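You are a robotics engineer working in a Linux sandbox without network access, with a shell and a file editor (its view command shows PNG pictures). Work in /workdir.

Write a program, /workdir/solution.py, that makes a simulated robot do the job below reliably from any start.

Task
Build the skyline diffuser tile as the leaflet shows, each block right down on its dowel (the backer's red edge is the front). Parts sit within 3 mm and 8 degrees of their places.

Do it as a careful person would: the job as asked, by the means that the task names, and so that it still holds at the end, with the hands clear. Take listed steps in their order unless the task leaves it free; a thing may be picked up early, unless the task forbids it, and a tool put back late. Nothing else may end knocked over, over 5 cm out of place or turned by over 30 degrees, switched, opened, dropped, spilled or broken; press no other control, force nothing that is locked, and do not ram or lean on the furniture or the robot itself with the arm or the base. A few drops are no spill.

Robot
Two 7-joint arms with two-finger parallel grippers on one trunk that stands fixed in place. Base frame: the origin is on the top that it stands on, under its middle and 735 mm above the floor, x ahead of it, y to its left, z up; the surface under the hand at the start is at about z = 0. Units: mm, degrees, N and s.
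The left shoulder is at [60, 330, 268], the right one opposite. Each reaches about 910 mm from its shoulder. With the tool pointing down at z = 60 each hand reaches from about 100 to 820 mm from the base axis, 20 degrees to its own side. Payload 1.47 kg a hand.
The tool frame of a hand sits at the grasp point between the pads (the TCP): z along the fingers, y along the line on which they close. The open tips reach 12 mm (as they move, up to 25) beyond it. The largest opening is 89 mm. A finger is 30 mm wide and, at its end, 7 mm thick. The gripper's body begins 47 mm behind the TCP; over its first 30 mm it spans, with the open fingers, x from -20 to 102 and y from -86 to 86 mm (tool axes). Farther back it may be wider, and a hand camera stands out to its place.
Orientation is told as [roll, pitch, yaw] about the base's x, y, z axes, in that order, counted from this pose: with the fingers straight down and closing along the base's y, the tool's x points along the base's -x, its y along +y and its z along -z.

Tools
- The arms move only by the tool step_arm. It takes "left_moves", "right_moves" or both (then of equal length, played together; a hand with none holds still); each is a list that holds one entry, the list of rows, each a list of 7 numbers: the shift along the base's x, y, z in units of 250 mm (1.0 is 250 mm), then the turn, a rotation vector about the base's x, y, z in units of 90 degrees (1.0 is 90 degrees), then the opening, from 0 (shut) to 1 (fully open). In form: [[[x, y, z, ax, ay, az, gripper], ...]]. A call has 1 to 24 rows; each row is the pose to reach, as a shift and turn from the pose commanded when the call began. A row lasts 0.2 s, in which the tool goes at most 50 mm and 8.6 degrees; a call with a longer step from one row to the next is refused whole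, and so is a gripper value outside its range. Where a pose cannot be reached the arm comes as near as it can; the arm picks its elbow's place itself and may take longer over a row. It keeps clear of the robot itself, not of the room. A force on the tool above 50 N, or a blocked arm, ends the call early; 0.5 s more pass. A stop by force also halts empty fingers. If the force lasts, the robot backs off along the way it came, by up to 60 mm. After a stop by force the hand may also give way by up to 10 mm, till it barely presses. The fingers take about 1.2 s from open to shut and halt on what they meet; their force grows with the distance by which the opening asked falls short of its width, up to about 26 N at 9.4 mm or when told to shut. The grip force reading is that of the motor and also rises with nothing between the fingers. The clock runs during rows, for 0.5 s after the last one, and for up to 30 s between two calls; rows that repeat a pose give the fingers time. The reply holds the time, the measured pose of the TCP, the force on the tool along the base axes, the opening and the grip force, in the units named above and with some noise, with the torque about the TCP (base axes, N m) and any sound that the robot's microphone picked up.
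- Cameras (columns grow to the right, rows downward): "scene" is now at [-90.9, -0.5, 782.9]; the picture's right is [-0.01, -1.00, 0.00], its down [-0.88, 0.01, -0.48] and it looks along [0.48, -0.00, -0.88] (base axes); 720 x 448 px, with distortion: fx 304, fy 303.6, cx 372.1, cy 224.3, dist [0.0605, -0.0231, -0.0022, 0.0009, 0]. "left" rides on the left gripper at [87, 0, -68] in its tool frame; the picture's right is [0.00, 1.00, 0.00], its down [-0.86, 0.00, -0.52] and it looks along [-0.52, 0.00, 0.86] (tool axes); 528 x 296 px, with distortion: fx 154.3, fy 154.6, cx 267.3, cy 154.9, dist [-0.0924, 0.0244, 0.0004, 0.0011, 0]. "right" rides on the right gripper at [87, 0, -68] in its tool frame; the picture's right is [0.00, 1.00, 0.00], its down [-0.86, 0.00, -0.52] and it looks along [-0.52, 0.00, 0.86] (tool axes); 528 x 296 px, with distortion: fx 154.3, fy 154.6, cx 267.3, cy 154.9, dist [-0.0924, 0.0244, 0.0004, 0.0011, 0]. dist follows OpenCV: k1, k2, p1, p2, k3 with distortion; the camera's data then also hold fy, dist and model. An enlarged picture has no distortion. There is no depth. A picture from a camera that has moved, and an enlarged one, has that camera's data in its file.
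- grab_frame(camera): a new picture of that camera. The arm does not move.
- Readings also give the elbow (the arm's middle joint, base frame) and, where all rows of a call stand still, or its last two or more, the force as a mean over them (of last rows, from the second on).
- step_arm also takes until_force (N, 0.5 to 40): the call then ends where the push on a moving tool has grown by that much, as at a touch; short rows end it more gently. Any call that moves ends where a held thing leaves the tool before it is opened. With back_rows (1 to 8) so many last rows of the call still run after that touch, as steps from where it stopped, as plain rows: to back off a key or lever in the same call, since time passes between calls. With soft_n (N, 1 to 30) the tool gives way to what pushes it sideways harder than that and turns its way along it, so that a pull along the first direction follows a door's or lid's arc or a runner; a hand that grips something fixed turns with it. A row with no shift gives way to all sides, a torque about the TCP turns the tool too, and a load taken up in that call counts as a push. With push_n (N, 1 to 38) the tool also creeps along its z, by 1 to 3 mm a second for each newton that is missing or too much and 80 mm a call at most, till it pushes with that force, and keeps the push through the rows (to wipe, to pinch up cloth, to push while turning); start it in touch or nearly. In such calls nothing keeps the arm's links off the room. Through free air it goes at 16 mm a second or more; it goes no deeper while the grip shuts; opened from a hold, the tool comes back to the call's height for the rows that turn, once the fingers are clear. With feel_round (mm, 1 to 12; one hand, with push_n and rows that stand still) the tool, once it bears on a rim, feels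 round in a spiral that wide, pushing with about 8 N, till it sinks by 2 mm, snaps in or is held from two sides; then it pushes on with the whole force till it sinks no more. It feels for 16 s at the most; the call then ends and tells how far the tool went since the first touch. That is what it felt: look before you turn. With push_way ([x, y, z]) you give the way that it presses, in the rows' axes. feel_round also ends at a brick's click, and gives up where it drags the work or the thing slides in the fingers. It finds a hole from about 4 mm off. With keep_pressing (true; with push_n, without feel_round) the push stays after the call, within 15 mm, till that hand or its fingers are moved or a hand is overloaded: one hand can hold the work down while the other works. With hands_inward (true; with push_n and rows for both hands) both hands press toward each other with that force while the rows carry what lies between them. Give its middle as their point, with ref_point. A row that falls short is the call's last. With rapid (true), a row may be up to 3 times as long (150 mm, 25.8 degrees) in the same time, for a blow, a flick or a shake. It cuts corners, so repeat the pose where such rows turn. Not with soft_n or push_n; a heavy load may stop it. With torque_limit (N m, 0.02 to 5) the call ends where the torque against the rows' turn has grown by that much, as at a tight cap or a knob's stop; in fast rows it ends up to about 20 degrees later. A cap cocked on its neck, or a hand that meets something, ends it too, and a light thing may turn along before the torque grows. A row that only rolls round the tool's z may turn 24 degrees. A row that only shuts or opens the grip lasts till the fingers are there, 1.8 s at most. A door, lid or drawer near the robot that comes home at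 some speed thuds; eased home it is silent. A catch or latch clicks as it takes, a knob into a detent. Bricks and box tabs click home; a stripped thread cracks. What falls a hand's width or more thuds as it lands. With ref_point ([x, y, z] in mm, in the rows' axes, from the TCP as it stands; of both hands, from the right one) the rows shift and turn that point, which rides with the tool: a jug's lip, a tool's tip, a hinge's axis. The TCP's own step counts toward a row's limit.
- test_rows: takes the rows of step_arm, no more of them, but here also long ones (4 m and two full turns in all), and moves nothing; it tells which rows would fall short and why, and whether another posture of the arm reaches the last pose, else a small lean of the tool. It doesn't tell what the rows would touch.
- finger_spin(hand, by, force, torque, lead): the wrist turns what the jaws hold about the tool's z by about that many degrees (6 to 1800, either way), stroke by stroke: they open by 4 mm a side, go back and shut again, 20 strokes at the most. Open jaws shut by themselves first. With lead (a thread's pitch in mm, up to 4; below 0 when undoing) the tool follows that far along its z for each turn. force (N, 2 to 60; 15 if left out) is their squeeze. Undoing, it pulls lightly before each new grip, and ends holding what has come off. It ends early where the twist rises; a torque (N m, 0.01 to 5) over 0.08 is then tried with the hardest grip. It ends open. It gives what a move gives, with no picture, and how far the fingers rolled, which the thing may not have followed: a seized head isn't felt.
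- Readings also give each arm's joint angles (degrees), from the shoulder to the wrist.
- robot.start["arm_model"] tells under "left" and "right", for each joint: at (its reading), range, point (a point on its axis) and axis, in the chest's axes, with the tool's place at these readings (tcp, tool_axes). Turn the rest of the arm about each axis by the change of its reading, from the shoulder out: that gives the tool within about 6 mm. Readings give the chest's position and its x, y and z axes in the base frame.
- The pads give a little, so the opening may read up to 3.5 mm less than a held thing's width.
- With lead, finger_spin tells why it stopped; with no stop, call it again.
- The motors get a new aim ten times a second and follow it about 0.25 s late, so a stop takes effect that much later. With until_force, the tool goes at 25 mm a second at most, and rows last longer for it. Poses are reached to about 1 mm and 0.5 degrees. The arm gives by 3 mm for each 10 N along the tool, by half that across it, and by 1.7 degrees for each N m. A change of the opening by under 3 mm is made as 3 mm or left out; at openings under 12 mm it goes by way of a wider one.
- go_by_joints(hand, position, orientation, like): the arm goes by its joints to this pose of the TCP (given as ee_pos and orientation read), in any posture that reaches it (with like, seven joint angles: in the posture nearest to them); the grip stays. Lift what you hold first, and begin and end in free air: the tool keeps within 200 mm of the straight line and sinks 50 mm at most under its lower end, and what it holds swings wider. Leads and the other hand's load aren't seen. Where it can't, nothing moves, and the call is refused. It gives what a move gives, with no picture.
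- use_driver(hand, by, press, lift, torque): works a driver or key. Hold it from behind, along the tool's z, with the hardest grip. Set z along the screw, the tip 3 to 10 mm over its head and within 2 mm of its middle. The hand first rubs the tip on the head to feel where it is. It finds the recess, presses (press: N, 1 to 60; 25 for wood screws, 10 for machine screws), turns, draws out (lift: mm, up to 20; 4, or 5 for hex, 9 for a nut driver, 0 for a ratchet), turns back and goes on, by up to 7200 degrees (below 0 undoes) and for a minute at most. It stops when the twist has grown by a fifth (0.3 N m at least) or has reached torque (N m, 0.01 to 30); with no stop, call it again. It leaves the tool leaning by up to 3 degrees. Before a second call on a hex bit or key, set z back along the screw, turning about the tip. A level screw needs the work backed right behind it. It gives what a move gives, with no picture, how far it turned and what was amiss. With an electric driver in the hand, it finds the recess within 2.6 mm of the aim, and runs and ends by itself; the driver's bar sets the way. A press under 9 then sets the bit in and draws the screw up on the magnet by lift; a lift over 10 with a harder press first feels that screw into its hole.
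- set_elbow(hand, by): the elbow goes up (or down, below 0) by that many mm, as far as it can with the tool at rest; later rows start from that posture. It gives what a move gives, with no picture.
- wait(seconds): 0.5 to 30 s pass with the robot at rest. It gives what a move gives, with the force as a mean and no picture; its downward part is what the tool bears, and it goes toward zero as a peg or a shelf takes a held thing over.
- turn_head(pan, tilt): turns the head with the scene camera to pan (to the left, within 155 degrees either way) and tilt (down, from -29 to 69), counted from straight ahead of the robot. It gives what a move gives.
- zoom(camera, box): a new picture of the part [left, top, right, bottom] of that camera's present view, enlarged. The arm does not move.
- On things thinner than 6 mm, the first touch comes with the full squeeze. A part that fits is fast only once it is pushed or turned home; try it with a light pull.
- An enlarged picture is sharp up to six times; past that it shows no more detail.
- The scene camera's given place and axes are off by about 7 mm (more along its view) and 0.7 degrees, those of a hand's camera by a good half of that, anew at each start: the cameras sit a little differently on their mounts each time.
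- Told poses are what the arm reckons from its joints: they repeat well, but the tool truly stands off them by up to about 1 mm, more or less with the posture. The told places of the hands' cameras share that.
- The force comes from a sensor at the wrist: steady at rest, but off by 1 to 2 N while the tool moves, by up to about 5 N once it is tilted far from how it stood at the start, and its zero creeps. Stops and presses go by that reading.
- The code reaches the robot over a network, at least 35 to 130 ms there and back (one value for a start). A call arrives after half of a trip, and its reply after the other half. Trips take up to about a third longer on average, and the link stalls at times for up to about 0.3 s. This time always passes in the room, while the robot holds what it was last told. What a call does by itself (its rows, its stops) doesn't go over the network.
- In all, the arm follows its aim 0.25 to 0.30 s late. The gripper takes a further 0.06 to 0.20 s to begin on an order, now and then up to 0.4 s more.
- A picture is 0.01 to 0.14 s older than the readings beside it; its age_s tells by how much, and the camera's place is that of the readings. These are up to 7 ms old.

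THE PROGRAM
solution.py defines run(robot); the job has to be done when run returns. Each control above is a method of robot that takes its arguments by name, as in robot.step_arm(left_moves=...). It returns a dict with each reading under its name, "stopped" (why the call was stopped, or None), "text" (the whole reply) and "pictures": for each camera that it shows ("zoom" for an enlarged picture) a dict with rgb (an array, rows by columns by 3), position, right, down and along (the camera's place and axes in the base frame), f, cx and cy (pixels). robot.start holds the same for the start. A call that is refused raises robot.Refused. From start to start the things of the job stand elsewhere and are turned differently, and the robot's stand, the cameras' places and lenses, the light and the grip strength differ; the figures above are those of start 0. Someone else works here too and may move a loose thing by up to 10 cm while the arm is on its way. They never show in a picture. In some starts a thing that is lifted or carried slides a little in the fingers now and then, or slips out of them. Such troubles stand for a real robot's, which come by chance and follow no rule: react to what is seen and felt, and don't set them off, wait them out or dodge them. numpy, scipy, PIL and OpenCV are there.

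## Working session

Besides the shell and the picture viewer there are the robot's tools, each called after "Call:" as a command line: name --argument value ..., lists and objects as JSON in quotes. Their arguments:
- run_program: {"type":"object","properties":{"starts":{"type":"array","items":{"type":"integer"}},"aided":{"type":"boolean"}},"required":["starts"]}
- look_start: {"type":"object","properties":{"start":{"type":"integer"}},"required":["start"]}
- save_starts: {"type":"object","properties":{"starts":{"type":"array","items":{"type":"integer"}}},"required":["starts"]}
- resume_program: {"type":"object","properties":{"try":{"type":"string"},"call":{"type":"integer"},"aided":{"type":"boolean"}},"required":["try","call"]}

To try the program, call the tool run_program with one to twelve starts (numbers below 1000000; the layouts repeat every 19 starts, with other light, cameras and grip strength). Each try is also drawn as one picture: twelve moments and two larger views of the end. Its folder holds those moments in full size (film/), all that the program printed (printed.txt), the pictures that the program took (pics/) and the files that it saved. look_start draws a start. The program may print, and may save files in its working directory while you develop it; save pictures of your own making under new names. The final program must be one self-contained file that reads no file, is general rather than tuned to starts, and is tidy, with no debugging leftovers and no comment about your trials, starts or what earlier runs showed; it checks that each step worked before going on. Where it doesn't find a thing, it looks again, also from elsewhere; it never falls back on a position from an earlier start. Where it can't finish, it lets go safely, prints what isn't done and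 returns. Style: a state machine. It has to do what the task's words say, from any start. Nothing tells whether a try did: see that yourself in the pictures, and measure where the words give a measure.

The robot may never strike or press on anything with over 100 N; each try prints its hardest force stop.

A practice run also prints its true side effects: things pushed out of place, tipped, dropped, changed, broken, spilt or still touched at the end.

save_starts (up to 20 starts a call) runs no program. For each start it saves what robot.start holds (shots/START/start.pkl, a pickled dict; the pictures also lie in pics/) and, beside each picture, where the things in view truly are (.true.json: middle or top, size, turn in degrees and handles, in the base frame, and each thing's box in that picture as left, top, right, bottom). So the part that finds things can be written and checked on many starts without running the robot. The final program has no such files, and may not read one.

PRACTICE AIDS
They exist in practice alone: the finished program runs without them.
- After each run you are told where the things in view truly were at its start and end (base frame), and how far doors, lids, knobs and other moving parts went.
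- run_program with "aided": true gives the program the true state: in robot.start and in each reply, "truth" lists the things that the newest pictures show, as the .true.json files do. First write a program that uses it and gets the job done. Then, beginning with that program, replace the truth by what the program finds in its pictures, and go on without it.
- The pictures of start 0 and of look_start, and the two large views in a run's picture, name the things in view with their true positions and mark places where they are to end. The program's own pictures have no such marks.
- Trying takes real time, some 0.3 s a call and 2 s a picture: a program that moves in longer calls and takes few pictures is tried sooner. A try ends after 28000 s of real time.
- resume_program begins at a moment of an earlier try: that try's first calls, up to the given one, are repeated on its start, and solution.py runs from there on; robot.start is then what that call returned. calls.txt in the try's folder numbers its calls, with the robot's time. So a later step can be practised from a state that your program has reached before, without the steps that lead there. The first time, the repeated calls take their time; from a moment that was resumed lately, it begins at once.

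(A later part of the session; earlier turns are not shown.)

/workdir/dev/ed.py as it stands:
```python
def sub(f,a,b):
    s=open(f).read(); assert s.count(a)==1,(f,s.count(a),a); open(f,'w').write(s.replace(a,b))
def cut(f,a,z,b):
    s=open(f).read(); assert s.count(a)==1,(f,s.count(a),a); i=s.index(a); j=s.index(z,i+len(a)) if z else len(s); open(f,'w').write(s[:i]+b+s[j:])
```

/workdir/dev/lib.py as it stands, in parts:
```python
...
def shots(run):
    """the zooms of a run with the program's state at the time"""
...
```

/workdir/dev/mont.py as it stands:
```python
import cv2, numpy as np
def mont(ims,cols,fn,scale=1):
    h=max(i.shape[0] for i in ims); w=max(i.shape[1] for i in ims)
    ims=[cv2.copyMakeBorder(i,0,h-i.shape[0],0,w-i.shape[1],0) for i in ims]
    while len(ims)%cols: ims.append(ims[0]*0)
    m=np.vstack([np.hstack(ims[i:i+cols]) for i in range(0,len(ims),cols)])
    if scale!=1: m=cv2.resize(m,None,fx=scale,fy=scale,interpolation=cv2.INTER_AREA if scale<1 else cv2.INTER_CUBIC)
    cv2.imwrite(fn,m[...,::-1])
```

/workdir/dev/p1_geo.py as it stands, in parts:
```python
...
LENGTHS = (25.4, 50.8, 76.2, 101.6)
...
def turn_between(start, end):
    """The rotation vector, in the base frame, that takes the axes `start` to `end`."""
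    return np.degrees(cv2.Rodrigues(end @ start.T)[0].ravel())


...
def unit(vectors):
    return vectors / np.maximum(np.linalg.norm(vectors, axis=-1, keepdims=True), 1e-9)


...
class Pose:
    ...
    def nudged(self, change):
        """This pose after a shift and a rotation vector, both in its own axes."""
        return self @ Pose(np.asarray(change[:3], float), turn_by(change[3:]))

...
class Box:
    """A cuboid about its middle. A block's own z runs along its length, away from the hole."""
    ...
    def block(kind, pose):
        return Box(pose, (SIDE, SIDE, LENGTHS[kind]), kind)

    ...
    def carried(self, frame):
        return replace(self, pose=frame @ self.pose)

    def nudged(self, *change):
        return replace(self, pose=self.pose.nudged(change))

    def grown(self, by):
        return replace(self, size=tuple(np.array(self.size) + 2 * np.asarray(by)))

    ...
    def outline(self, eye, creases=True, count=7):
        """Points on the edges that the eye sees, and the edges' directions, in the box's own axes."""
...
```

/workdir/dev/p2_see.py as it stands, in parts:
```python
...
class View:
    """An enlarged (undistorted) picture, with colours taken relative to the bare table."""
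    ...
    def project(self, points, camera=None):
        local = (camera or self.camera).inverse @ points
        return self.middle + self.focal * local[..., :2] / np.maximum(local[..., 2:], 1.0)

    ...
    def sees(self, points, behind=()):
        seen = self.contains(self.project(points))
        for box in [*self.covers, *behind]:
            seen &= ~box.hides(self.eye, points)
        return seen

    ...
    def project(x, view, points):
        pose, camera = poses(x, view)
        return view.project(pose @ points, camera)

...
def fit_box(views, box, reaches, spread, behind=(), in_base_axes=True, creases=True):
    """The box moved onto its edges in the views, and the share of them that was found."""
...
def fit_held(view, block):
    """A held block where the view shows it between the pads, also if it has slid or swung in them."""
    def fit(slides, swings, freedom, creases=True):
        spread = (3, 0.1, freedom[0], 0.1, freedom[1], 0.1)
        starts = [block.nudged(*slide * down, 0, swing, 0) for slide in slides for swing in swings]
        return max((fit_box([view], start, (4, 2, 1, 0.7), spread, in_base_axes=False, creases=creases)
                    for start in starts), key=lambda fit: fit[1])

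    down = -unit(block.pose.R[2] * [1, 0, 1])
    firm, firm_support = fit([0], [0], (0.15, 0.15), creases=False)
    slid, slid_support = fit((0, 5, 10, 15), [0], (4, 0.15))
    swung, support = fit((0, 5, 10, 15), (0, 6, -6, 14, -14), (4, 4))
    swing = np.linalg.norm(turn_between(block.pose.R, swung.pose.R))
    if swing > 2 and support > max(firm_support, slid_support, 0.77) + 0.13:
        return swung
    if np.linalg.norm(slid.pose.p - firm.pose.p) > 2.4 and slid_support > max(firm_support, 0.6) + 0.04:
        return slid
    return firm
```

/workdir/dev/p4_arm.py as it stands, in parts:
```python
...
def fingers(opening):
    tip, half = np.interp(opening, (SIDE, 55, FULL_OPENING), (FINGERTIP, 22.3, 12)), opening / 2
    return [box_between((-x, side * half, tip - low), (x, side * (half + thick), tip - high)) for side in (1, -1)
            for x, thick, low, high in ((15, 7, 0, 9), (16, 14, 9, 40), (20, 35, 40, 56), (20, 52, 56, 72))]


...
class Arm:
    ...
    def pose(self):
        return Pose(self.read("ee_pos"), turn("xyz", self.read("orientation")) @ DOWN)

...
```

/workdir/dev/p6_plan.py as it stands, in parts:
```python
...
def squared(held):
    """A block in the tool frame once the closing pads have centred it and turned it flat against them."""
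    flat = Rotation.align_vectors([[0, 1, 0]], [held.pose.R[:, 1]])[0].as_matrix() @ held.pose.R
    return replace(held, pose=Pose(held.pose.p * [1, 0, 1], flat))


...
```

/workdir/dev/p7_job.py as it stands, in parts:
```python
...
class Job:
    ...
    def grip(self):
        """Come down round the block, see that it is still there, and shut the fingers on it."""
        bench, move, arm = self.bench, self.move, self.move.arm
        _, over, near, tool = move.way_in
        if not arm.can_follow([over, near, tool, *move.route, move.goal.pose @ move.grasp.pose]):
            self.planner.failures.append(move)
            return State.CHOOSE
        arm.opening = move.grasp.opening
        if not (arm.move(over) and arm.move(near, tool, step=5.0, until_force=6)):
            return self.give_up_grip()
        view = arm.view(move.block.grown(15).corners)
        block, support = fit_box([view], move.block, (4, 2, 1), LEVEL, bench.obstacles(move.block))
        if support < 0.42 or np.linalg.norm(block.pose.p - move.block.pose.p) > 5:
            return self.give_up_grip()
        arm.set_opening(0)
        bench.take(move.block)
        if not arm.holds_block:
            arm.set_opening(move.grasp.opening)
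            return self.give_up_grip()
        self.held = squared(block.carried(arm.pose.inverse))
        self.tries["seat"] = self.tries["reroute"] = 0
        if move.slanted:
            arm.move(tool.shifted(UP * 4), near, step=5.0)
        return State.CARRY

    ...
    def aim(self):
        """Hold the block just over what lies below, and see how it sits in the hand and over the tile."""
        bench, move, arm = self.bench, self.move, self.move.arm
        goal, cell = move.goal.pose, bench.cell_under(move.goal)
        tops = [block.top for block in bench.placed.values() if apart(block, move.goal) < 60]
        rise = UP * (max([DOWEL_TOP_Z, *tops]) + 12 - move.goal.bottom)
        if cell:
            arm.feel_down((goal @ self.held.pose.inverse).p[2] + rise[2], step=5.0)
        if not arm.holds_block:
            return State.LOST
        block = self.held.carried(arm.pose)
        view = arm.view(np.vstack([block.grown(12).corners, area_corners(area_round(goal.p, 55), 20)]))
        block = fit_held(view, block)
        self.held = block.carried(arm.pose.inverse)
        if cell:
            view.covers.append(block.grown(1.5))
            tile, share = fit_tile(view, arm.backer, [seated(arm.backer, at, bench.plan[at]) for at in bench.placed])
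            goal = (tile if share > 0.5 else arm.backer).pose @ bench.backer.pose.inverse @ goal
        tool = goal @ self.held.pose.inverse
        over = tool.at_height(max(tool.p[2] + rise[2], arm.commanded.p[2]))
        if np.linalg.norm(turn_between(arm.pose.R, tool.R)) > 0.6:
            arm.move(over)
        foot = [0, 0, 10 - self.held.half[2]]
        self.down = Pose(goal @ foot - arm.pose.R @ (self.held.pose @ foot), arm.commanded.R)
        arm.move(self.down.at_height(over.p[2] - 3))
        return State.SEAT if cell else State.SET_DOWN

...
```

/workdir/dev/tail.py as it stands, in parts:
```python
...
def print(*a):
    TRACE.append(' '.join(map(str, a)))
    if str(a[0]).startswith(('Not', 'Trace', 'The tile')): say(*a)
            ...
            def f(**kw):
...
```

View /tmp/a.png

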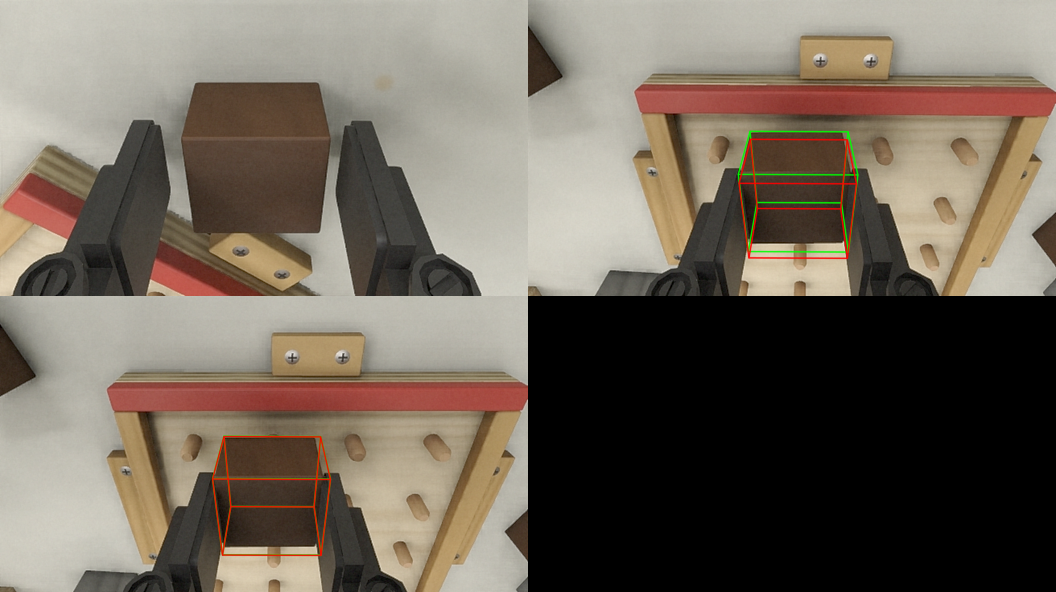

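```bash
cd /workdir/dev; cat > v25.py <<'E'
from lib import *
import sys, multiprocessing as mp
def collect():
    out=[]
    for run in sorted(os.listdir('../runs')):
        if int(run[:3])<15 or not os.path.exists(f'../runs/{run}/log.pkl'): continue
        try: S=shots(run)
        except Exception as e: print(run,e); continue
        for s in S:
            if s.state=='aim' and s.truth and s.held:
                b=s.held.carried(s.tool); T=[t for t in s.truth if abs(t['size'][2]-LENGTHS[b.kind])<3 or abs(max(t['size'])-LENGTHS[b.kind])<3]
                t=min(s.truth,key=lambda t:np.linalg.norm(np.array(t['centre'])-b.pose.p))
                if np.linalg.norm(np.array(t['centre'])-b.pose.p)<25: out.append(dict(run=run,call=s.call,file=s.file,pic={k:v for k,v in s.pic.items() if k!='rgb'},err=s.err,tool=(s.tool.p,s.tool.R),w=s.z['rd'][s.cam+'_gripper_width'],b=(b.kind,b.pose.p,b.pose.R),t=t))
    pickle.dump(out,open('/tmp/aims.pkl','wb'))
def load(e):
    tool=Pose(*e['tool']); v=View(dict(e['pic'],rgb=cv2.imread(e['file'])[...,::-1].copy()),e['err'],[p.carried(tool).grown(1.0) for p in fingers(e['w'])])
    return v,Box.block(e['b'][0],Pose(*e['b'][1:])),tool
def one(e):
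    v,b,tool=load(e); f=fit_held(v,b); c=np.array(e['t']['centre'])
    return tool.R.T@(c-b.pose.p),tool.R.T@(c-f.pose.p),np.linalg.norm(turn_between(b.pose.R,f.pose.R))
if __name__=='__main__':
    if not os.path.exists('/tmp/aims.pkl'): collect()
    A=pickle.load(open('/tmp/aims.pkl','rb'))
    with mp.Pool(2) as p: res=p.map(one,A,8)
    for i,(e,(d0,d1,sw)) in enumerate(zip(A,res)):
        if np.abs(d0).max()>3 or np.abs(d1).max()>2.5: print(i,e['run'],e['call'],'k',e['b'][0],f"up{e['b'][2][2,2]:.1f} tl{np.degrees(np.arccos(min(1,-e['tool'][1][2,2]))):.0f}",'prior',d0.round(1),'fit',d1.round(1),f'sw{sw:.0f}','tilt',e['t'].get('tilt'),'BAD' if np.abs(d1).max()>2.5 else '')
    D=np.array([r[1] for r in res]); print(len(A),np.sqrt((D**2).mean(0)),(np.abs(D).max(1)>2.5).sum())
E
export OMP_NUM_THREADS=1 OPENBLAS_NUM_THREADS=1; time python3 v25.py; sed -n 152,186p p2_see.py
```

```text
99 015_start67 313 k 3 up1.0 tl0 prior [-2.2 -0.6 10.7] fit [-0.4 -0.6  0.8] sw0 tilt 0 
124 016_start3 157 k 0 up-0.0 tl0 prior [ 0.1 -0.3 19.5] fit [-0.7 -0.1  0.5] sw0 tilt 90 
125 016_start3 162 k 0 up0.0 tl0 prior [ 0.7  0.1 18.2] fit [0.3 0.2 0.2] sw0 tilt 90 
126 016_start3 167 k 0 up0.0 tl0 prior [ 0.6  0.3 18.3] fit [-0.1  0.4 -0.1] sw0 tilt 90 
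127 016_start3 172 k 0 up0.0 tl0 prior [ 0.9  0.7 19.3] fit [0.4 0.7 0.2] sw0 tilt 90 
128 016_start3 177 k 0 up0.0 tl0 prior [ 0.7  0.3 18.7] fit [ 0.   0.4 -0.1] sw0 tilt 90 
130 016_start5 97 k 0 up0.0 tl15 prior [-0.2 -0.2  1.6] fit [-0.5 -0.2  3. ] sw0 tilt 91 BAD
132 016_start5 130 k 0 up1.0 tl0 prior [ 1.7 -0.2 -0.5] fit [ 5.7 -0.3 -0.5] sw0 tilt 0 BAD
138 016_start5 279 k 0 up-0.0 tl0 prior [ 0.2 -0.1  0.1] fit [ 2.6 -0.2 -0.6] sw2 tilt 90 BAD
198 016_start8 105 k 0 up1.0 tl0 prior [ 1.3  0.8 -0.2] fit [ 3.1  0.8 -0.2] sw0 tilt 0 BAD
207 016_start8 292 k 0 up0.0 tl0 prior [ 1.2  0.5 -0.8] fit [ 1.2  0.5 -3.2] sw0 tilt 90 BAD
229 016_start8 622 k 0 up-0.0 tl0 prior [ 0.6 -0.3 -0.5] fit [ 0.6 -0.3 -2.8] sw0 tilt 90 BAD
247 016_start8 892 k 0 up0.0 tl0 prior [ 0.5 -0.5 -0.6] fit [ 0.5 -0.5 -2.9] sw0 tilt 90 BAD
255 016_start8 1012 k 0 up0.0 tl0 prior [ 0.2  0.  -0.8] fit [ 0.2  0.  -2.6] sw0 tilt 90 BAD
265 017_start11 148 k 0 up1.0 tl46 prior [-1.5  0.   1.8] fit [-3.9  0.1 -0.1] sw14 tilt 1 BAD
271 017_start11 255 k 1 up1.0 tl0 prior [-0.4 -0.3  3.2] fit [-0.5 -0.1  1. ] sw0 tilt 0 
320 017_start5 367 k 3 up1.0 tl0 prior [ 1.1  0.  10.9] fit [ 0.5 -0.2  0.9] sw0 tilt 0 
321 017_start5 385 k 3 up1.0 tl0 prior [ 3.  -0.6  0.1] fit [ 1.6 -0.5  0.3] sw0 tilt 0 
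375 020_start200 91 k 0 up1.0 tl30 prior [-0.1  0.   0.4] fit [-2.1  0.   3.9] sw14 tilt 0 BAD
377 020_start200 141 k 0 up1.0 tl45 prior [-19.6   0.7   8.3] fit [-19.5   0.7   8.3] sw0 tilt 0 BAD
448 020_start204 356 k 2 up1.0 tl45 prior [-0.3 -0.   1.4] fit [-3.6  0.   2.5] sw0 tilt 1 BAD
476 020_start206 472 k 3 up1.0 tl60 prior [4.  0.2 1.3] fit [0.3 0.1 0.5] sw0 tilt 1 
509 020_start208 153 k 1 up1.0 tl0 prior [ 0.4 -0.1  3.7] fit [ 0.1 -0.2  0.2] sw0 tilt 0 
517 020_start208 389 k 2 up1.0 tl0 prior [ 1.4 -0.8  0.2] fit [-1.2 -0.7  3.5] sw0 tilt 0 BAD
522 020_start208 534 k 3 up1.0 tl60 prior [-6.3 -0.8  5.9] fit [-4.1 -0.8  2. ] sw0 tilt 9 BAD
535 023_start155 163 k 1 up1.0 tl0 prior [ 1.3 -0.3  9.9] fit [ 0.5 -0.4  0.5] sw0 tilt 0 
545 023_start159 58 k 0 up1.0 tl0 prior [2.4 0.2 5.7] fit [1.3 0.2 0.6] sw0 tilt 0 
547 023_start159 100 k 0 up1.0 tl0 prior [0.9 0.  3.3] fit [-0.2 -0.1  0.6] sw0 tilt 0 
567 023_start160 115 k 0 up1.0 tl0 prior [ 2.5  0.3 -0.2] fit [ 2.7  0.5 -0.2] sw0 tilt 0 BAD
628 024_start210 214 k 1 up1.0 tl0 prior [ 0.4 -0.5  3.8] fit [-0.1 -0.3  0.5] sw0 tilt 1 
649 024_start211 247 k 1 up1.0 tl0 prior [2.5 0.1 3.8] fit [1.1 0.3 0.6] sw0 tilt 0 
658 024_start211 455 k 2 up1.0 tl0 prior [ 1.4 -0.2  4.1] fit [-0.2 -0.3  0.8] sw0 tilt 0 
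661 024_start211 531 k 3 up1.0 tl0 prior [0.6 0.1 3.4] fit [-0.4  0.3  0.9] sw0 tilt 0 
670 024_start212 197 k 1 up1.0 tl0 prior [ 0.9 -0.   4.8] fit [-0.1  0.1  0.9] sw0 tilt 0 
725 024_start215 88 k 0 up-0.0 tl30 prior [-0.9  2.8 -2.6] fit [-0.9  2.8 -2.6] sw0 tilt 90 BAD
726 024_start215 104 k 0 up0.0 tl0 prior [ 2.7 -2.6 -0.1] fit [ 2.6 -2.6 -0. ] sw0 tilt 90 BAD
729 024_start215 163 k 0 up1.0 tl15 prior [ 2.8 -1.8 -0.3] fit [ 2.7 -1.8 -0.1] sw0 tilt 0 BAD
730 024_start215 216 k 0 up0.0 tl60 prior [ 2.5 -4.8  0.8] fit [ 2.6 -4.8  0.6] sw0 tilt 88 BAD
732 024_start215 248 k 0 up0.0 tl0 prior [ 3.9 -3.1 -0. ] fit [ 3.7 -3.1 -0.4] sw0 tilt 90 BAD
735 024_start215 324 k 0 up1.0 tl0 prior [ 1.6 -3.1 -0.2] fit [ 0.9 -2.8 -0.1] sw0 tilt 1 BAD
742 024_start216 42 k 0 up1.0 tl0 prior [ 0.4 -0.7  7.3] fit [-3.3 -0.8  7.2] sw0 tilt 1 BAD
743 024_start216 62 k 0 up1.0 tl0 prior [-3.4 -0.4  6.6] fit [-3.5 -0.4  6.6] sw0 tilt 1 BAD
753 024_start216 280 k 1 up1.0 tl0 prior [0.  0.6 9.9] fit [-0.6  0.5  0.8] sw0 tilt 0 
774 024_start217 210 k 1 up0.0 tl0 prior [-1.7 -0.5  3.3] fit [-1.7 -0.4  2. ] sw0 tilt 90 
789 024_start220 66 k 0 up1.0 tl0 prior [1.4 0.1 3.2] fit [1.5 0.  0.2] sw0 tilt 0 
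796 024_start220 284 k 0 up1.0 tl60 prior [0.8 0.2 4.2] fit [-2.4  0.2  3.6] sw0 tilt 7 BAD
797 024_start220 301 k 0 up1.0 tl0 prior [ 0.4 -0.7  4.7] fit [ 0.1 -0.7  0.1] sw0 tilt 0 
807 024_start220 614 k 2 up1.0 tl0 prior [ 1.1 -1.   3.9] fit [-0.6 -0.8  0.8] sw0 tilt 0 
812 024_start220 701 k 3 up1.0 tl0 prior [ 1.7 -0.3  4.4] fit [ 1.  -0.2  0.9] sw0 tilt 0 
837 027_start215 59 k 0 up0.0 tl0 prior [ 2.7 -2.6  4.5] fit [ 2.6 -2.6 -0. ] sw0 tilt 88 BAD
843 027_start215 166 k 1 up1.0 tl0 prior [ 3.2 -1.5 -0.5] fit [ 2.8 -1.5 -0.3] sw0 tilt 0 BAD
849 027_start215 274 k 2 up1.0 tl0 prior [ 4.4 -0.3 -0.4] fit [ 3.2 -0.2 -0.2] sw0 tilt 1 BAD
854 [1.13 0.55 0.88] 27

def fit_box(views, box, reaches, spread, behind=(), in_base_axes=True, creases=True):
    """The box moved onto its edges in the views, and the share of them that was found."""
    free = np.flatnonzero(spread)

    def moved(x):
        change = np.zeros(6)
        change[free] = x
        if in_base_axes:
            return Pose(box.pose.p + change[:3], turn_by(change[3:]) @ box.pose.R)
        return box.pose.nudged(change)

    def edges(pose, view):
        points, ways = replace(box, pose=pose).outline(view.eye, creases)
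        seen = view.sees(pose @ points, behind)
        keep = seen if seen.sum() >= 14 else np.zeros_like(seen)
        return points[keep], ways[keep]

    x, support = fit_edges(views, np.zeros(len(free)), np.array(spread)[free], reaches,
                           lambda x, view: (moved(x), view.camera), edges, slack=0.3 if len(views) == 1 else 0.7)
    return replace(box, pose=moved(x)), support


def share_shown(views, block, behind):
    """The most of the block's faces that one of the views has in sight."""
    return max(view.sees(block.faces(view.eye), behind).mean() for view in views)


def colour_share(views, block, behind=()):
    """How much of what is in sight of the block has its colour."""
    points = [block.faces(view.eye) for view in views]
    right = np.concatenate([view.colours(spots)[view.sees(spots, behind), block.kind]
                            for view, spots in zip(views, points)])
    return right.mean() if len(right) >= 5 else 0.0

real	2m53.430s
user	4m6.392s
sys	0m5.179s
```

```bash
cd /workdir/dev; cat > v26.py <<'E'
from v25 import *
A=pickle.load(open('/tmp/aims.pkl','rb'))
def cands(e):
    view,block,tool=load(e); c=np.array(e['t']['centre'])
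    def fit(slides, swings, freedom, creases=True):
        spread = (3, 0.1, freedom[0], 0.1, freedom[1], 0.1)
        starts = [block.nudged(*slide * down, 0, swing, 0) for slide in slides for swing in swings]
        return max((fit_box([view], start, (4, 2, 1, 0.7), spread, in_base_axes=False, creases=creases) for start in starts), key=lambda fit: fit[1])
    down = -unit(block.pose.R[2] * [1, 0, 1])
    F=dict(firm=fit([0],[0],(.15,.15),False),firmc=fit([0],[0],(.15,.15)),slid=fit((0,5,10,15),[0],(4,.15)),slidn=fit((0,5,10,15),[0],(4,.15),False),swung=fit((0,5,10,15),(0,6,-6,14,-14),(4,4)),swungn=fit((0,5,10,15),(0,6,-6,14,-14),(4,4),False))
    return {k:(tool.R.T@(c-f.pose.p),s,np.linalg.norm(turn_between(block.pose.R,f.pose.R)),tool.R.T@(f.pose.p-block.pose.p)) for k,(f,s) in F.items()}
if __name__=='__main__':
    with mp.Pool(2) as p: res=p.map(cands,A,8)
    pickle.dump(res,open('/tmp/cands.pkl','wb'))
    for i in (742,743,132,198,265,375,377,448,517,522,796,545,547,789,797):
        print(i,A[i]['b'][0],A[i]['t'].get('tilt'),' '.join(f"{k}:{d[[0,2]].round(1)}s{s:.2f}"+(f'w{w:.0f}' if w>1 else '') for k,(d,s,w,_) in res[i].items()))
E
export OMP_NUM_THREADS=1 OPENBLAS_NUM_THREADS=1; time python3 v26.py
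```

```text
742 0 1 firm:[-3.3  7.2]s0.77 firmc:[-3.4  7.2]s0.81 slid:[-2.5  5.9]s0.76 slidn:[0.8 0.8]s0.54 swung:[0.  1.8]s0.80w2 swungn:[-2.4  5.2]s0.86w10
743 0 1 firm:[-3.5  6.6]s0.67 firmc:[-3.5  6.6]s0.70 slid:[0.2 0.6]s0.63 slidn:[0.3 0.5]s0.54 swung:[-1.1  2. ]s0.86w3 swungn:[-2.6  4.6]s0.89w10
132 0 0 firm:[ 5.7 -0.5]s0.56 firmc:[ 3.2 -0.5]s0.23 slid:[  2.9 -14.1]s0.26 slidn:[4.8 0.7]s0.61 swung:[4.5 1.2]s0.56w2 swungn:[5.1 0.1]s0.60w7
198 0 0 firm:[ 3.1 -0.2]s0.33 firmc:[ 2.1 -0.2]s0.26 slid:[  3.2 -15.4]s0.31 slidn:[ 4.3 -1.4]s0.40 swung:[1.7 0. ]s0.41w18 swungn:[ 2.3 -0.6]s0.45w17
265 0 1 firm:[-2.1  1.2]s0.70 firmc:[-2.1  1.2]s0.70 slid:[-1.  -0.1]s0.70 slidn:[-1.  -0.1]s0.70 swung:[-3.9 -0.1]s0.90w14 swungn:[-3.7 -0.3]s0.88w14
375 0 0 firm:[-0.1  0.4]s0.82 firmc:[-0.3  0.4]s0.97 slid:[-1.4  1.5]s0.80 slidn:[-0.6  0.9]s0.93 swung:[-2.1  3.9]s1.00w14 swungn:[-2.1  3.9]s1.00w14
377 0 0 firm:[-19.5   8.3]s0.15 firmc:[-19.5   8.3]s0.15 slid:[-10.6  -1.5]s0.23 slidn:[-10.6  -1.5]s0.23 swung:[-8.3 -2.2]s0.35w13 swungn:[-8.  -2.9]s0.35w14
448 2 1 firm:[-0.7  2. ]s0.58 firmc:[-0.7  2. ]s0.58 slid:[-3.6  2.5]s0.85 slidn:[-3.6  2.5]s0.85 swung:[-3.3  1.8]s0.85w2 swungn:[-3.5  2.2]s0.85
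517 2 0 firm:[0.7 0.3]s0.75 firmc:[1.  0.3]s0.80 slid:[-1.2  3.5]s0.83 slidn:[-0.9  3.5]s0.79 swung:[1.4 1.8]s0.85w3 swungn:[1.5 1.7]s0.88w3
522 3 9 firm:[-4.1  2. ]s0.29 firmc:[-4.1  2. ]s0.29 slid:[-5.8  1. ]s0.58 slidn:[-5.8  1. ]s0.58 swung:[-3.1  0.6]s0.68w5 swungn:[-3.1  0.6]s0.68w5
796 0 7 firm:[-0.4  2.2]s0.61 firmc:[-0.4  2.2]s0.48 slid:[-2.4  3.6]s0.70 slidn:[-2.4  3.6]s1.00 swung:[-4.3  5.2]s0.88w6 swungn:[-1.6  2.7]s1.00w2
545 0 0 firm:[-2.   5.7]s0.53 firmc:[1.4 5.7]s0.40 slid:[1.3 0.6]s0.94 slidn:[1.3 0.5]s0.93 swung:[1.2 0.7]s0.94 swungn:[ 1.4 -0.6]s0.93w9
547 0 0 firm:[-2.   3.2]s0.57 firmc:[-2.   3.2]s0.65 slid:[-0.2  0.6]s1.00 slidn:[-0.3  0.5]s1.00 swung:[-0.4  0.7]s1.00 swungn:[-0.3  0.4]s1.00
789 0 0 firm:[-0.2  3.1]s0.64 firmc:[-0.3  3.1]s0.57 slid:[1.5 0.2]s0.97 slidn:[1.5 0.2]s1.00 swung:[1.5 0.1]s0.97 swungn:[1.6 0. ]s1.00
797 0 0 firm:[-2.8  4.6]s0.67 firmc:[-2.8  4.6]s0.70 slid:[0.1 0.1]s0.97 slidn:[0.1 0. ]s1.00 swung:[-0.   0.4]s1.00w1 swungn:[0.1 0.1]s1.00
real	3m11.316s
user	5m53.439s
sys	0m2.666s
```

```bash
cd /workdir/dev; cat > v27.py <<'E'
from v25 import *
A=pickle.load(open('/tmp/aims.pkl','rb')); ims=[]
for i in map(int,sys.argv[1].split(',')):
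    e=A[i]; view,block,tool=load(e); down=-unit(block.pose.R[2]*[1,0,1])
    c=np.array(e['t']['centre']); start=replace(block,pose=Pose(block.pose.p+tool.R@((tool.R.T@(c-block.pose.p))*[1,0,1]),block.pose.R))
    f,s=fit_box([view],start,(2,1,.7),(3,.1,4,.1,.15,.1),in_base_axes=False)
    g,s2=fit_box([view],start,(2,1,.7),(3,1,4,1,2,1),in_base_axes=False); print(i,s,s2,block.pose.R.T@(g.pose.p-start.pose.p),block.pose.R.T@turn_between(block.pose.R,g.pose.R),e['w'],e['err'])
    k=4; im=cv2.resize(cv2.imread(e['file'])[...,::-1],None,fx=k,fy=k,interpolation=cv2.INTER_CUBIC); im=np.clip(255*(im/255.)**0.6,0,255).astype(np.uint8)
    p,w=f.outline(view.eye); P=f.pose@p; seen=view.sees(P)
    for q,sn in zip((view.project(P)+.5)*k-.5,seen): cv2.circle(im,tuple(q.round().astype(int)),2,(0,255,0) if sn else (255,0,0),-1)
    m=((view.project(f.pose.p)+.5)*k).astype(int); ims.append(im[max(m[1]-330,0):m[1]+330,max(m[0]-330,0):m[0]+330])
mont(ims,2,'/tmp/a.png')
E
python3 v27.py 742,743,797,545
```

```text
742 0.6 0.9428571428571428 [ 0.88 -0.97  0.7 ] [-0.54 -0.03 -0.09] 38.2 [ 2.04 -2.69  1.05  0.3   0.13 -0.19]
743 0.6285714285714286 1.0 [ 0.64 -1.05  0.13] [-0.36 -0.15  0.37] 38.2 [ 2.04 -2.69  1.05  0.3   0.13 -0.19]
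797 0.9428571428571428 0.9428571428571428 [ 0.16  0.07 -0.04] [ 0.08 -0.45  0.14] 38.0 [ 0.37 -0.83  1.46 -0.12  0.01  0.32]
545 0.9428571428571428 0.9428571428571428 [ 1.19 -0.11  0.67] [0.29 0.96 0.16] 38.0 [-1.53 -1.58 -0.52  0.32  0.32 -0.31]
```

View /tmp/a.png

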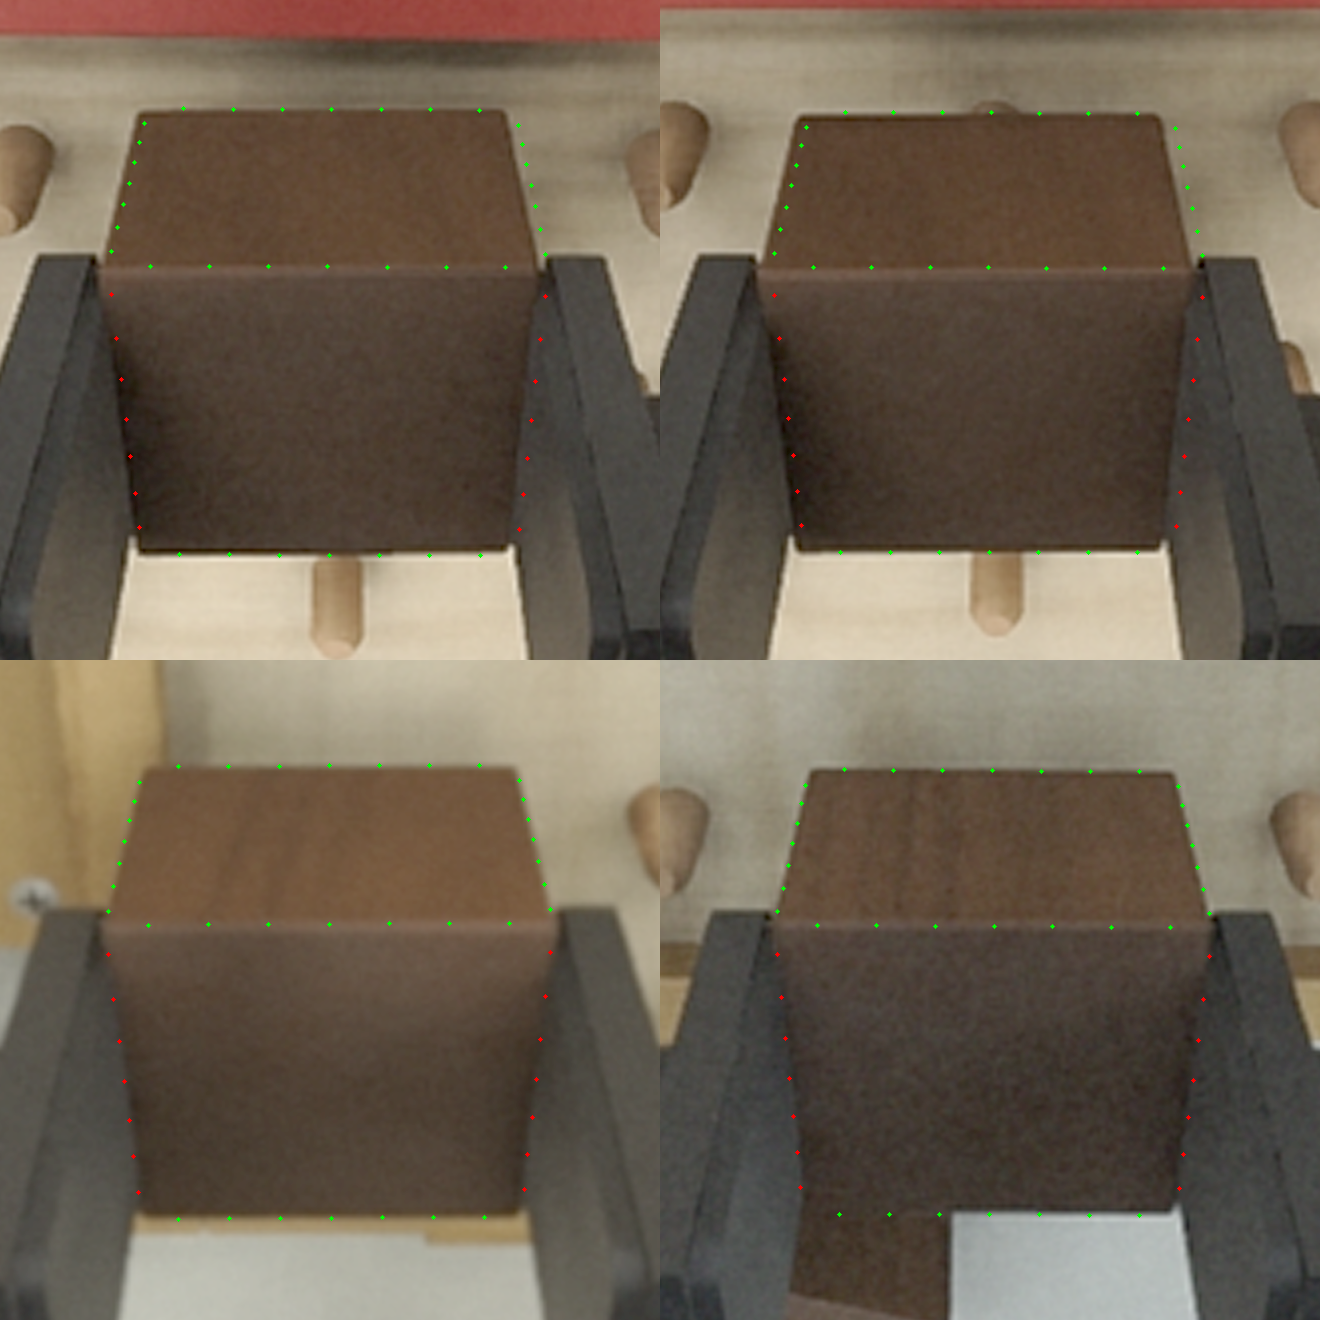

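```bash
cd /workdir/dev; cp /tmp/cands.pkl /tmp/cands0.pkl; sed -i 's/spread = (3, 0.1, freedom/spread = (3, 0.7, freedom/; s/,swungn=fit((0,5,10,15),(0,6,-6,14,-14),(4,4),False)//' v26.py; export OMP_NUM_THREADS=1 OPENBLAS_NUM_THREADS=1; time python3 v26.py; cat > v28.py <<'E'
import pickle,numpy as np
A=pickle.load(open('/tmp/aims.pkl','rb'))
def rule(c,a=.77,b=.13,d=.6,e=.04,f=2.4):
    firm,slid,sw=c['firm'],c['slid'],c['swung']
    if sw[2]>2 and sw[1]>max(firm[1],slid[1],a)+b: return 'swung'
    if np.linalg.norm(slid[0]-firm[0])>f and slid[1]>max(firm[1],d)+e: return 'slid'
    return 'firm'
def ev(R,**k):
    ch=[rule(c,**k) for c in R]; D=np.array([c[n][0] for c,n in zip(R,ch)])
    up=np.array([abs(e['b'][2][2,2])>.95 and e['b'][2][2,2]>0 for e in A])
    bad=np.flatnonzero((np.abs(D[:,[0,2]]).max(1)>2.5)&up)
    return {n:ch.count(n) for n in set(ch)},np.sqrt((D[up]**2).mean(0)).round(2),[(int(i),ch[i][:2]) for i in bad]
if __name__=='__main__':
    for fn in('/tmp/cands0.pkl','/tmp/cands.pkl'):
        R=pickle.load(open(fn,'rb')); print(fn,ev(R))
    for k in (dict(e=.08),dict(d=.7),dict(d=.75,e=.06),dict(a=.8,b=.16),dict(f=3)): print(k,ev(R,**k))
E
python3 v28.py
```

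```text
742 0 1 firm:[0.8 7.3]s0.50 firmc:[-3.5  7.3]s0.76 slid:[0.9 0.7]s0.97 slidn:[0.9 0.7]s1.00 swung:[0.7 1.1]s1.00w2
743 0 1 firm:[-3.5  6.6]s0.67 firmc:[-3.6  6.6]s0.73 slid:[0.6 0.2]s1.00 slidn:[0.6 0.2]s1.00 swung:[0.5 0.5]s1.00w2
132 0 0 firm:[ 5.7 -0.5]s0.61 firmc:[ 3.1 -0.5]s0.23 slid:[1.1 2.8]s0.33 slidn:[4.6 0.8]s0.50 swung:[4.6 0.8]s0.52w2
198 0 0 firm:[ 3.3 -0.2]s0.35 firmc:[ 2.  -0.2]s0.29 slid:[  4.5 -16.8]s0.37 slidn:[ 4.3 -1.4]s0.40 swung:[1.7 0. ]s0.52w18
265 0 1 firm:[-2.1  1.1]s0.95 firmc:[-2.1  1.1]s0.95 slid:[-1.  -0.1]s1.00 slidn:[-1.  -0.1]s1.00 swung:[-1.  0.]s1.00
375 0 0 firm:[-0.2  0.4]s1.00 firmc:[-0.3  0.4]s1.00 slid:[-0.7  1. ]s1.00 slidn:[-0.6  0.9]s1.00 swung:[-0.9  1.1]s1.00
377 0 0 firm:[-19.5   8.3]s0.20 firmc:[-19.5   8.3]s0.20 slid:[-8.6 -3.9]s0.38 slidn:[-8.6 -3.9]s0.38 swung:[-6.8 -4. ]s0.43w13
448 2 1 firm:[-0.4  1.4]s0.58 firmc:[-0.4  1.4]s0.58 slid:[-0.1 -0.3]s0.96 slidn:[-0.1 -0.3]s0.96 swung:[-0.  -0.5]s0.96
517 2 0 firm:[0.6 0.3]s0.79 firmc:[0.9 0.4]s0.83 slid:[0.3 1.2]s0.86 slidn:[-0.5  3.2]s1.00 swung:[-1.1  3.6]s0.89
522 3 9 firm:[-4.   1.9]s0.29 firmc:[-4.   1.9]s0.29 slid:[-6.1  1.2]s0.58 slidn:[-6.1  1.2]s0.58 swung:[ 0.1 -0.2]s1.00w9
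796 0 7 firm:[-0.4  2.2]s0.59 firmc:[-0.4  2.2]s0.42 slid:[-2.4  3.6]s0.67 slidn:[-2.4  3.6]s1.00 swung:[-4.3  5.2]s0.88w6
545 0 0 firm:[1.3 5.7]s0.46 firmc:[1.3 5.7]s0.40 slid:[1.3 0.6]s0.94 slidn:[1.2 0.5]s0.93 swung:[1.2 0.7]s0.94
547 0 0 firm:[-1.9  3.2]s0.53 firmc:[-2.   3.2]s0.62 slid:[-0.2  0.6]s1.00 slidn:[-0.3  0.5]s1.00 swung:[-0.4  0.7]s1.00
789 0 0 firm:[-0.3  3.1]s0.61 firmc:[-0.5  3.1]s0.57 slid:[1.5 0.2]s0.97 slidn:[1.5 0.2]s1.00 swung:[1.5 0.1]s0.97
797 0 0 firm:[-2.8  4.6]s0.80 firmc:[-2.9  4.6]s0.84 slid:[0.1 0.1]s0.97 slidn:[0.1 0. ]s1.00 swung:[-0.   0.4]s1.00w1
/tmp/cands0.pkl ({'swung': 4, 'slid': 33, 'firm': 817}, array([1.19, 0.53, 0.72]), [(132, 'fi'), (198, 'fi'), (265, 'sw'), (375, 'sw'), (377, 'fi'), (448, 'sl'), (517, 'sl'), (522, 'fi'), (567, 'fi'), (729, 'fi'), (742, 'fi'), (743, 'fi'), (796, 'sl'), (843, 'fi'), (849, 'fi')])
/tmp/cands.pkl ({'swung': 3, 'slid': 33, 'firm': 818}, array([1.18, 0.67, 0.77]), [(132, 'fi'), (198, 'fi'), (271, 'fi'), (377, 'fi'), (525, 'sl'), (567, 'fi'), (729, 'fi'), (796, 'sl'), (843, 'fi'), (849, 'fi')])
{'e': 0.08} ({'swung': 3, 'slid': 32, 'firm': 819}, array([1.17, 0.67, 0.76]), [(132, 'fi'), (198, 'fi'), (271, 'fi'), (377, 'fi'), (525, 'sl'), (567, 'fi'), (729, 'fi'), (843, 'fi'), (849, 'fi')])
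{'d': 0.7} ({'swung': 3, 'slid': 31, 'firm': 820}, array([1.12, 0.67, 0.57]), [(132, 'fi'), (198, 'fi'), (271, 'fi'), (377, 'fi'), (567, 'fi'), (729, 'fi'), (843, 'fi'), (849, 'fi')])
{'d': 0.75, 'e': 0.06} ({'swung': 3, 'slid': 31, 'firm': 820}, array([1.12, 0.67, 0.57]), [(132, 'fi'), (198, 'fi'), (271, 'fi'), (377, 'fi'), (567, 'fi'), (729, 'fi'), (843, 'fi'), (849, 'fi')])
{'a': 0.8, 'b': 0.16} ({'swung': 1, 'slid': 33, 'firm': 820}, array([1.18, 0.67, 0.77]), [(132, 'fi'), (198, 'fi'), (271, 'fi'), (377, 'fi'), (525, 'sl'), (567, 'fi'), (729, 'fi'), (796, 'sl'), (843, 'fi'), (849, 'fi')])
{'f': 3} ({'swung': 3, 'slid': 28, 'firm': 823}, array([1.17, 0.67, 0.78]), [(132, 'fi'), (198, 'fi'), (271, 'fi'), (377, 'fi'), (525, 'sl'), (567, 'fi'), (569, 'fi'), (661, 'fi'), (729, 'fi'), (843, 'fi'), (849, 'fi')])
real	2m3.856s
user	3m48.380s
sys	0m2.359s
```

```bash
cd /workdir/dev; python3 - <<'E'
from ed import *
sub('p2_see.py','spread = (3, 0.1, freedom[0], 0.1, freedom[1], 0.1)','spread = (3, 0.7, freedom[0], 0.1, freedom[1], 0.1)')
sub('p2_see.py','slid_support > max(firm_support, 0.6) + 0.04','slid_support > max(firm_support, 0.7) + 0.05')
sub('p7_job.py','self.held = block.carried(arm.pose.inverse)','self.held = squared(block.carried(arm.pose.inverse))')
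E
python3 - <<'E'
import sys; sys.path.insert(0,'/workdir/dev')
from v28 import *
R0=pickle.load(open('/tmp/cands0.pkl','rb')); R=pickle.load(open('/tmp/cands.pkl','rb'))
print(ev(R,d=.7,e=.05))
# change of the x estimate between old and new in firm cases, by kind
for k in range(4):
    I=[i for i,e in enumerate(A) if e['b'][0]==k and e['b'][2][2,2]>.95 and rule(R[i],d=.7,e=.05)=='firm' and rule(R0[i])=='firm' and int(e['run'][:3])>=20]
    a=np.array([R0[i]['firm'][0][0] for i in I]); b=np.array([R[i]['firm'][0][0] for i in I]); print(k,len(I),a.mean().round(2),a.std().round(2),b.mean().round(2),b.std().round(2),np.abs(a-b).max().round(2), np.array([R[i]['firm'][3][1] for i in I]).std().round(2))
for i,c in enumerate(R):
    n=rule(c,d=.7,e=.05)
    if n!='firm' or n!=rule(R0[i]): print(i,A[i]['b'][0],rule(R0[i]),n,c[n][0].round(1),round(c[n][1],2),'firm',c['firm'][0].round(1),round(c['firm'][1],2),A[i]['t'].get('tilt'))
E
```

```text
({'slid': 31, 'firm': 820, 'swung': 3}, array([1.12, 0.67, 0.57]), [(132, 'fi'), (198, 'fi'), (271, 'fi'), (377, 'fi'), (567, 'fi'), (729, 'fi'), (843, 'fi'), (849, 'fi')])
0 112 0.23 2.04 0.18 2.04 0.57 0.41
1 106 0.29 0.78 0.22 0.78 0.8 0.46
2 104 0.3 0.75 0.24 0.76 0.94 0.35
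3 106 0.28 0.65 0.17 0.65 1.4 0.4
99 3 slid slid [-0.4 -0.7  0.8] 1.0 firm [-4.  -1.2 10.7] 0.54 0
124 0 slid slid [-0.6  0.2  0.5] 1.0 firm [ 0.1 -0.  18.3] 0.13 90
125 0 slid slid [0.3 0.3 0.2] 1.0 firm [ 0.7  0.1 18.8] 0.07 90
126 0 slid slid [-0.   0.8 -0.2] 0.97 firm [ 0.6  0.3 19.1] 0.0 90
127 0 slid slid [0.4 0.7 0.2] 1.0 firm [ 0.9  0.7 19.4] 0.0 90
128 0 slid slid [ 0.1  0.7 -0.2] 1.0 firm [ 0.7  0.3 19.2] 0.0 90
138 0 swung swung [ 2.4 -0.5 -0.4] 0.94 firm [ 0.2 -0.1  1.3] 0.73 90
211 0 firm swung [ -5.3  -0.4 -12.9] 0.9 firm [ 0.2 -0.6 -2. ] 0.47 90
265 0 swung firm [-2.1  0.8  1.1] 0.95 firm [-2.1  0.8  1.1] 0.95 1
271 1 slid firm [-1.6  0.1  3.1] 0.75 firm [-1.6  0.1  3.1] 0.75 0
320 3 slid slid [ 0.2 -0.5  1.2] 1.0 firm [ 0.2 -0.5 10.9] 0.68 0
375 0 swung firm [-0.2  1.   0.4] 1.0 firm [-0.2  1.   0.4] 1.0 0
448 2 slid firm [-0.4  0.9  1.4] 0.58 firm [-0.4  0.9  1.4] 0.58 1
476 3 slid slid [ 0.3 -0.2  0.4] 1.0 firm [ 6.4  0.6 -3. ] 0.5 1
483 0 swung firm [ 1.4  0.6 -1. ] 1.0 firm [ 1.4  0.6 -1. ] 1.0 0
492 1 slid slid [ 0.7 -1.2 -0.4] 1.0 firm [ 2.7 -0.5 -4.3] 0.5 0
509 1 slid slid [ 0.2 -0.4  0.1] 0.97 firm [ 1.2 -0.4  3.9] 0.71 0
517 2 slid firm [ 0.6 -0.3  0.3] 0.79 firm [ 0.6 -0.3  0.3] 0.79 0
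522 3 firm swung [ 0.1 -0.5 -0.2] 1.0 firm [-4.  -0.6  1.9] 0.29 9
535 1 slid slid [ 0.6 -0.6  0.4] 1.0 firm [3.  0.  9.9] 0.5 0
544 0 slid slid [ 1.4 -0.6  0. ] 0.91 firm [-0.2 -0.4  2.7] 0.71 0
545 0 slid slid [1.3 0.3 0.6] 0.94 firm [1.3 0.3 5.7] 0.46 0
547 0 slid slid [-0.2 -0.3  0.6] 1.0 firm [-1.9  0.1  3.2] 0.53 0
569 1 slid slid [0.2 1.3 0.4] 0.97 firm [-0.9  1.4  2.9] 0.75 1
628 1 slid slid [-0.3  0.   0.6] 1.0 firm [-1.4  0.   3.7] 0.79 1
645 0 slid slid [0.4 0.1 2.1] 1.0 firm [ 1.4  0.2 -0.1] 0.86 0
649 1 slid slid [1.1 0.5 0.6] 0.97 firm [-0.5  0.7  3.7] 0.64 0
653 2 slid slid [ 1.6 -0.   0.8] 1.0 firm [ 2.8 -0.4 -2.6] 0.55 0
658 2 slid slid [-0.2 -0.3  0.8] 1.0 firm [-1.5 -0.2  4. ] 0.79 0
661 3 slid slid [-0.3  0.6  0.9] 1.0 firm [-1.4  0.7  3.4] 0.71 0
670 1 slid slid [0.1 0.8 0.8] 0.97 firm [-1.9  0.4  4.8] 0.5 0
742 0 firm slid [0.9 0.2 0.7] 0.97 firm [0.8 0.1 7.3] 0.5 1
743 0 firm slid [0.6 0.7 0.2] 1.0 firm [-3.5 -0.4  6.6] 0.67 1
753 1 slid slid [-0.6  0.2  0.8] 0.83 firm [-0.5  0.1  9.9] 0.43 0
784 2 slid slid [-1.7  0.6  1.2] 1.0 firm [-0.1  0.4 -0.7] 0.74 0
789 0 slid slid [ 1.5 -0.   0.2] 0.97 firm [-0.3  0.4  3.1] 0.61 0
796 0 slid firm [-0.4  0.5  2.2] 0.59 firm [-0.4  0.5  2.2] 0.59 7
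797 0 slid slid [ 0.1 -0.7  0.1] 0.97 firm [-2.8  0.   4.6] 0.8 0
807 2 slid slid [-0.4 -0.4  0.7] 1.0 firm [-1.8 -0.7  3.8] 0.57 0
812 3 slid slid [ 1.  -0.1  0.9] 0.86 firm [ 0.1 -0.3  4.4] 0.67 0
837 0 slid slid [ 2.5 -2.3  0. ] 1.0 firm [ 2.7 -2.6  6.2] 0.29 88
```

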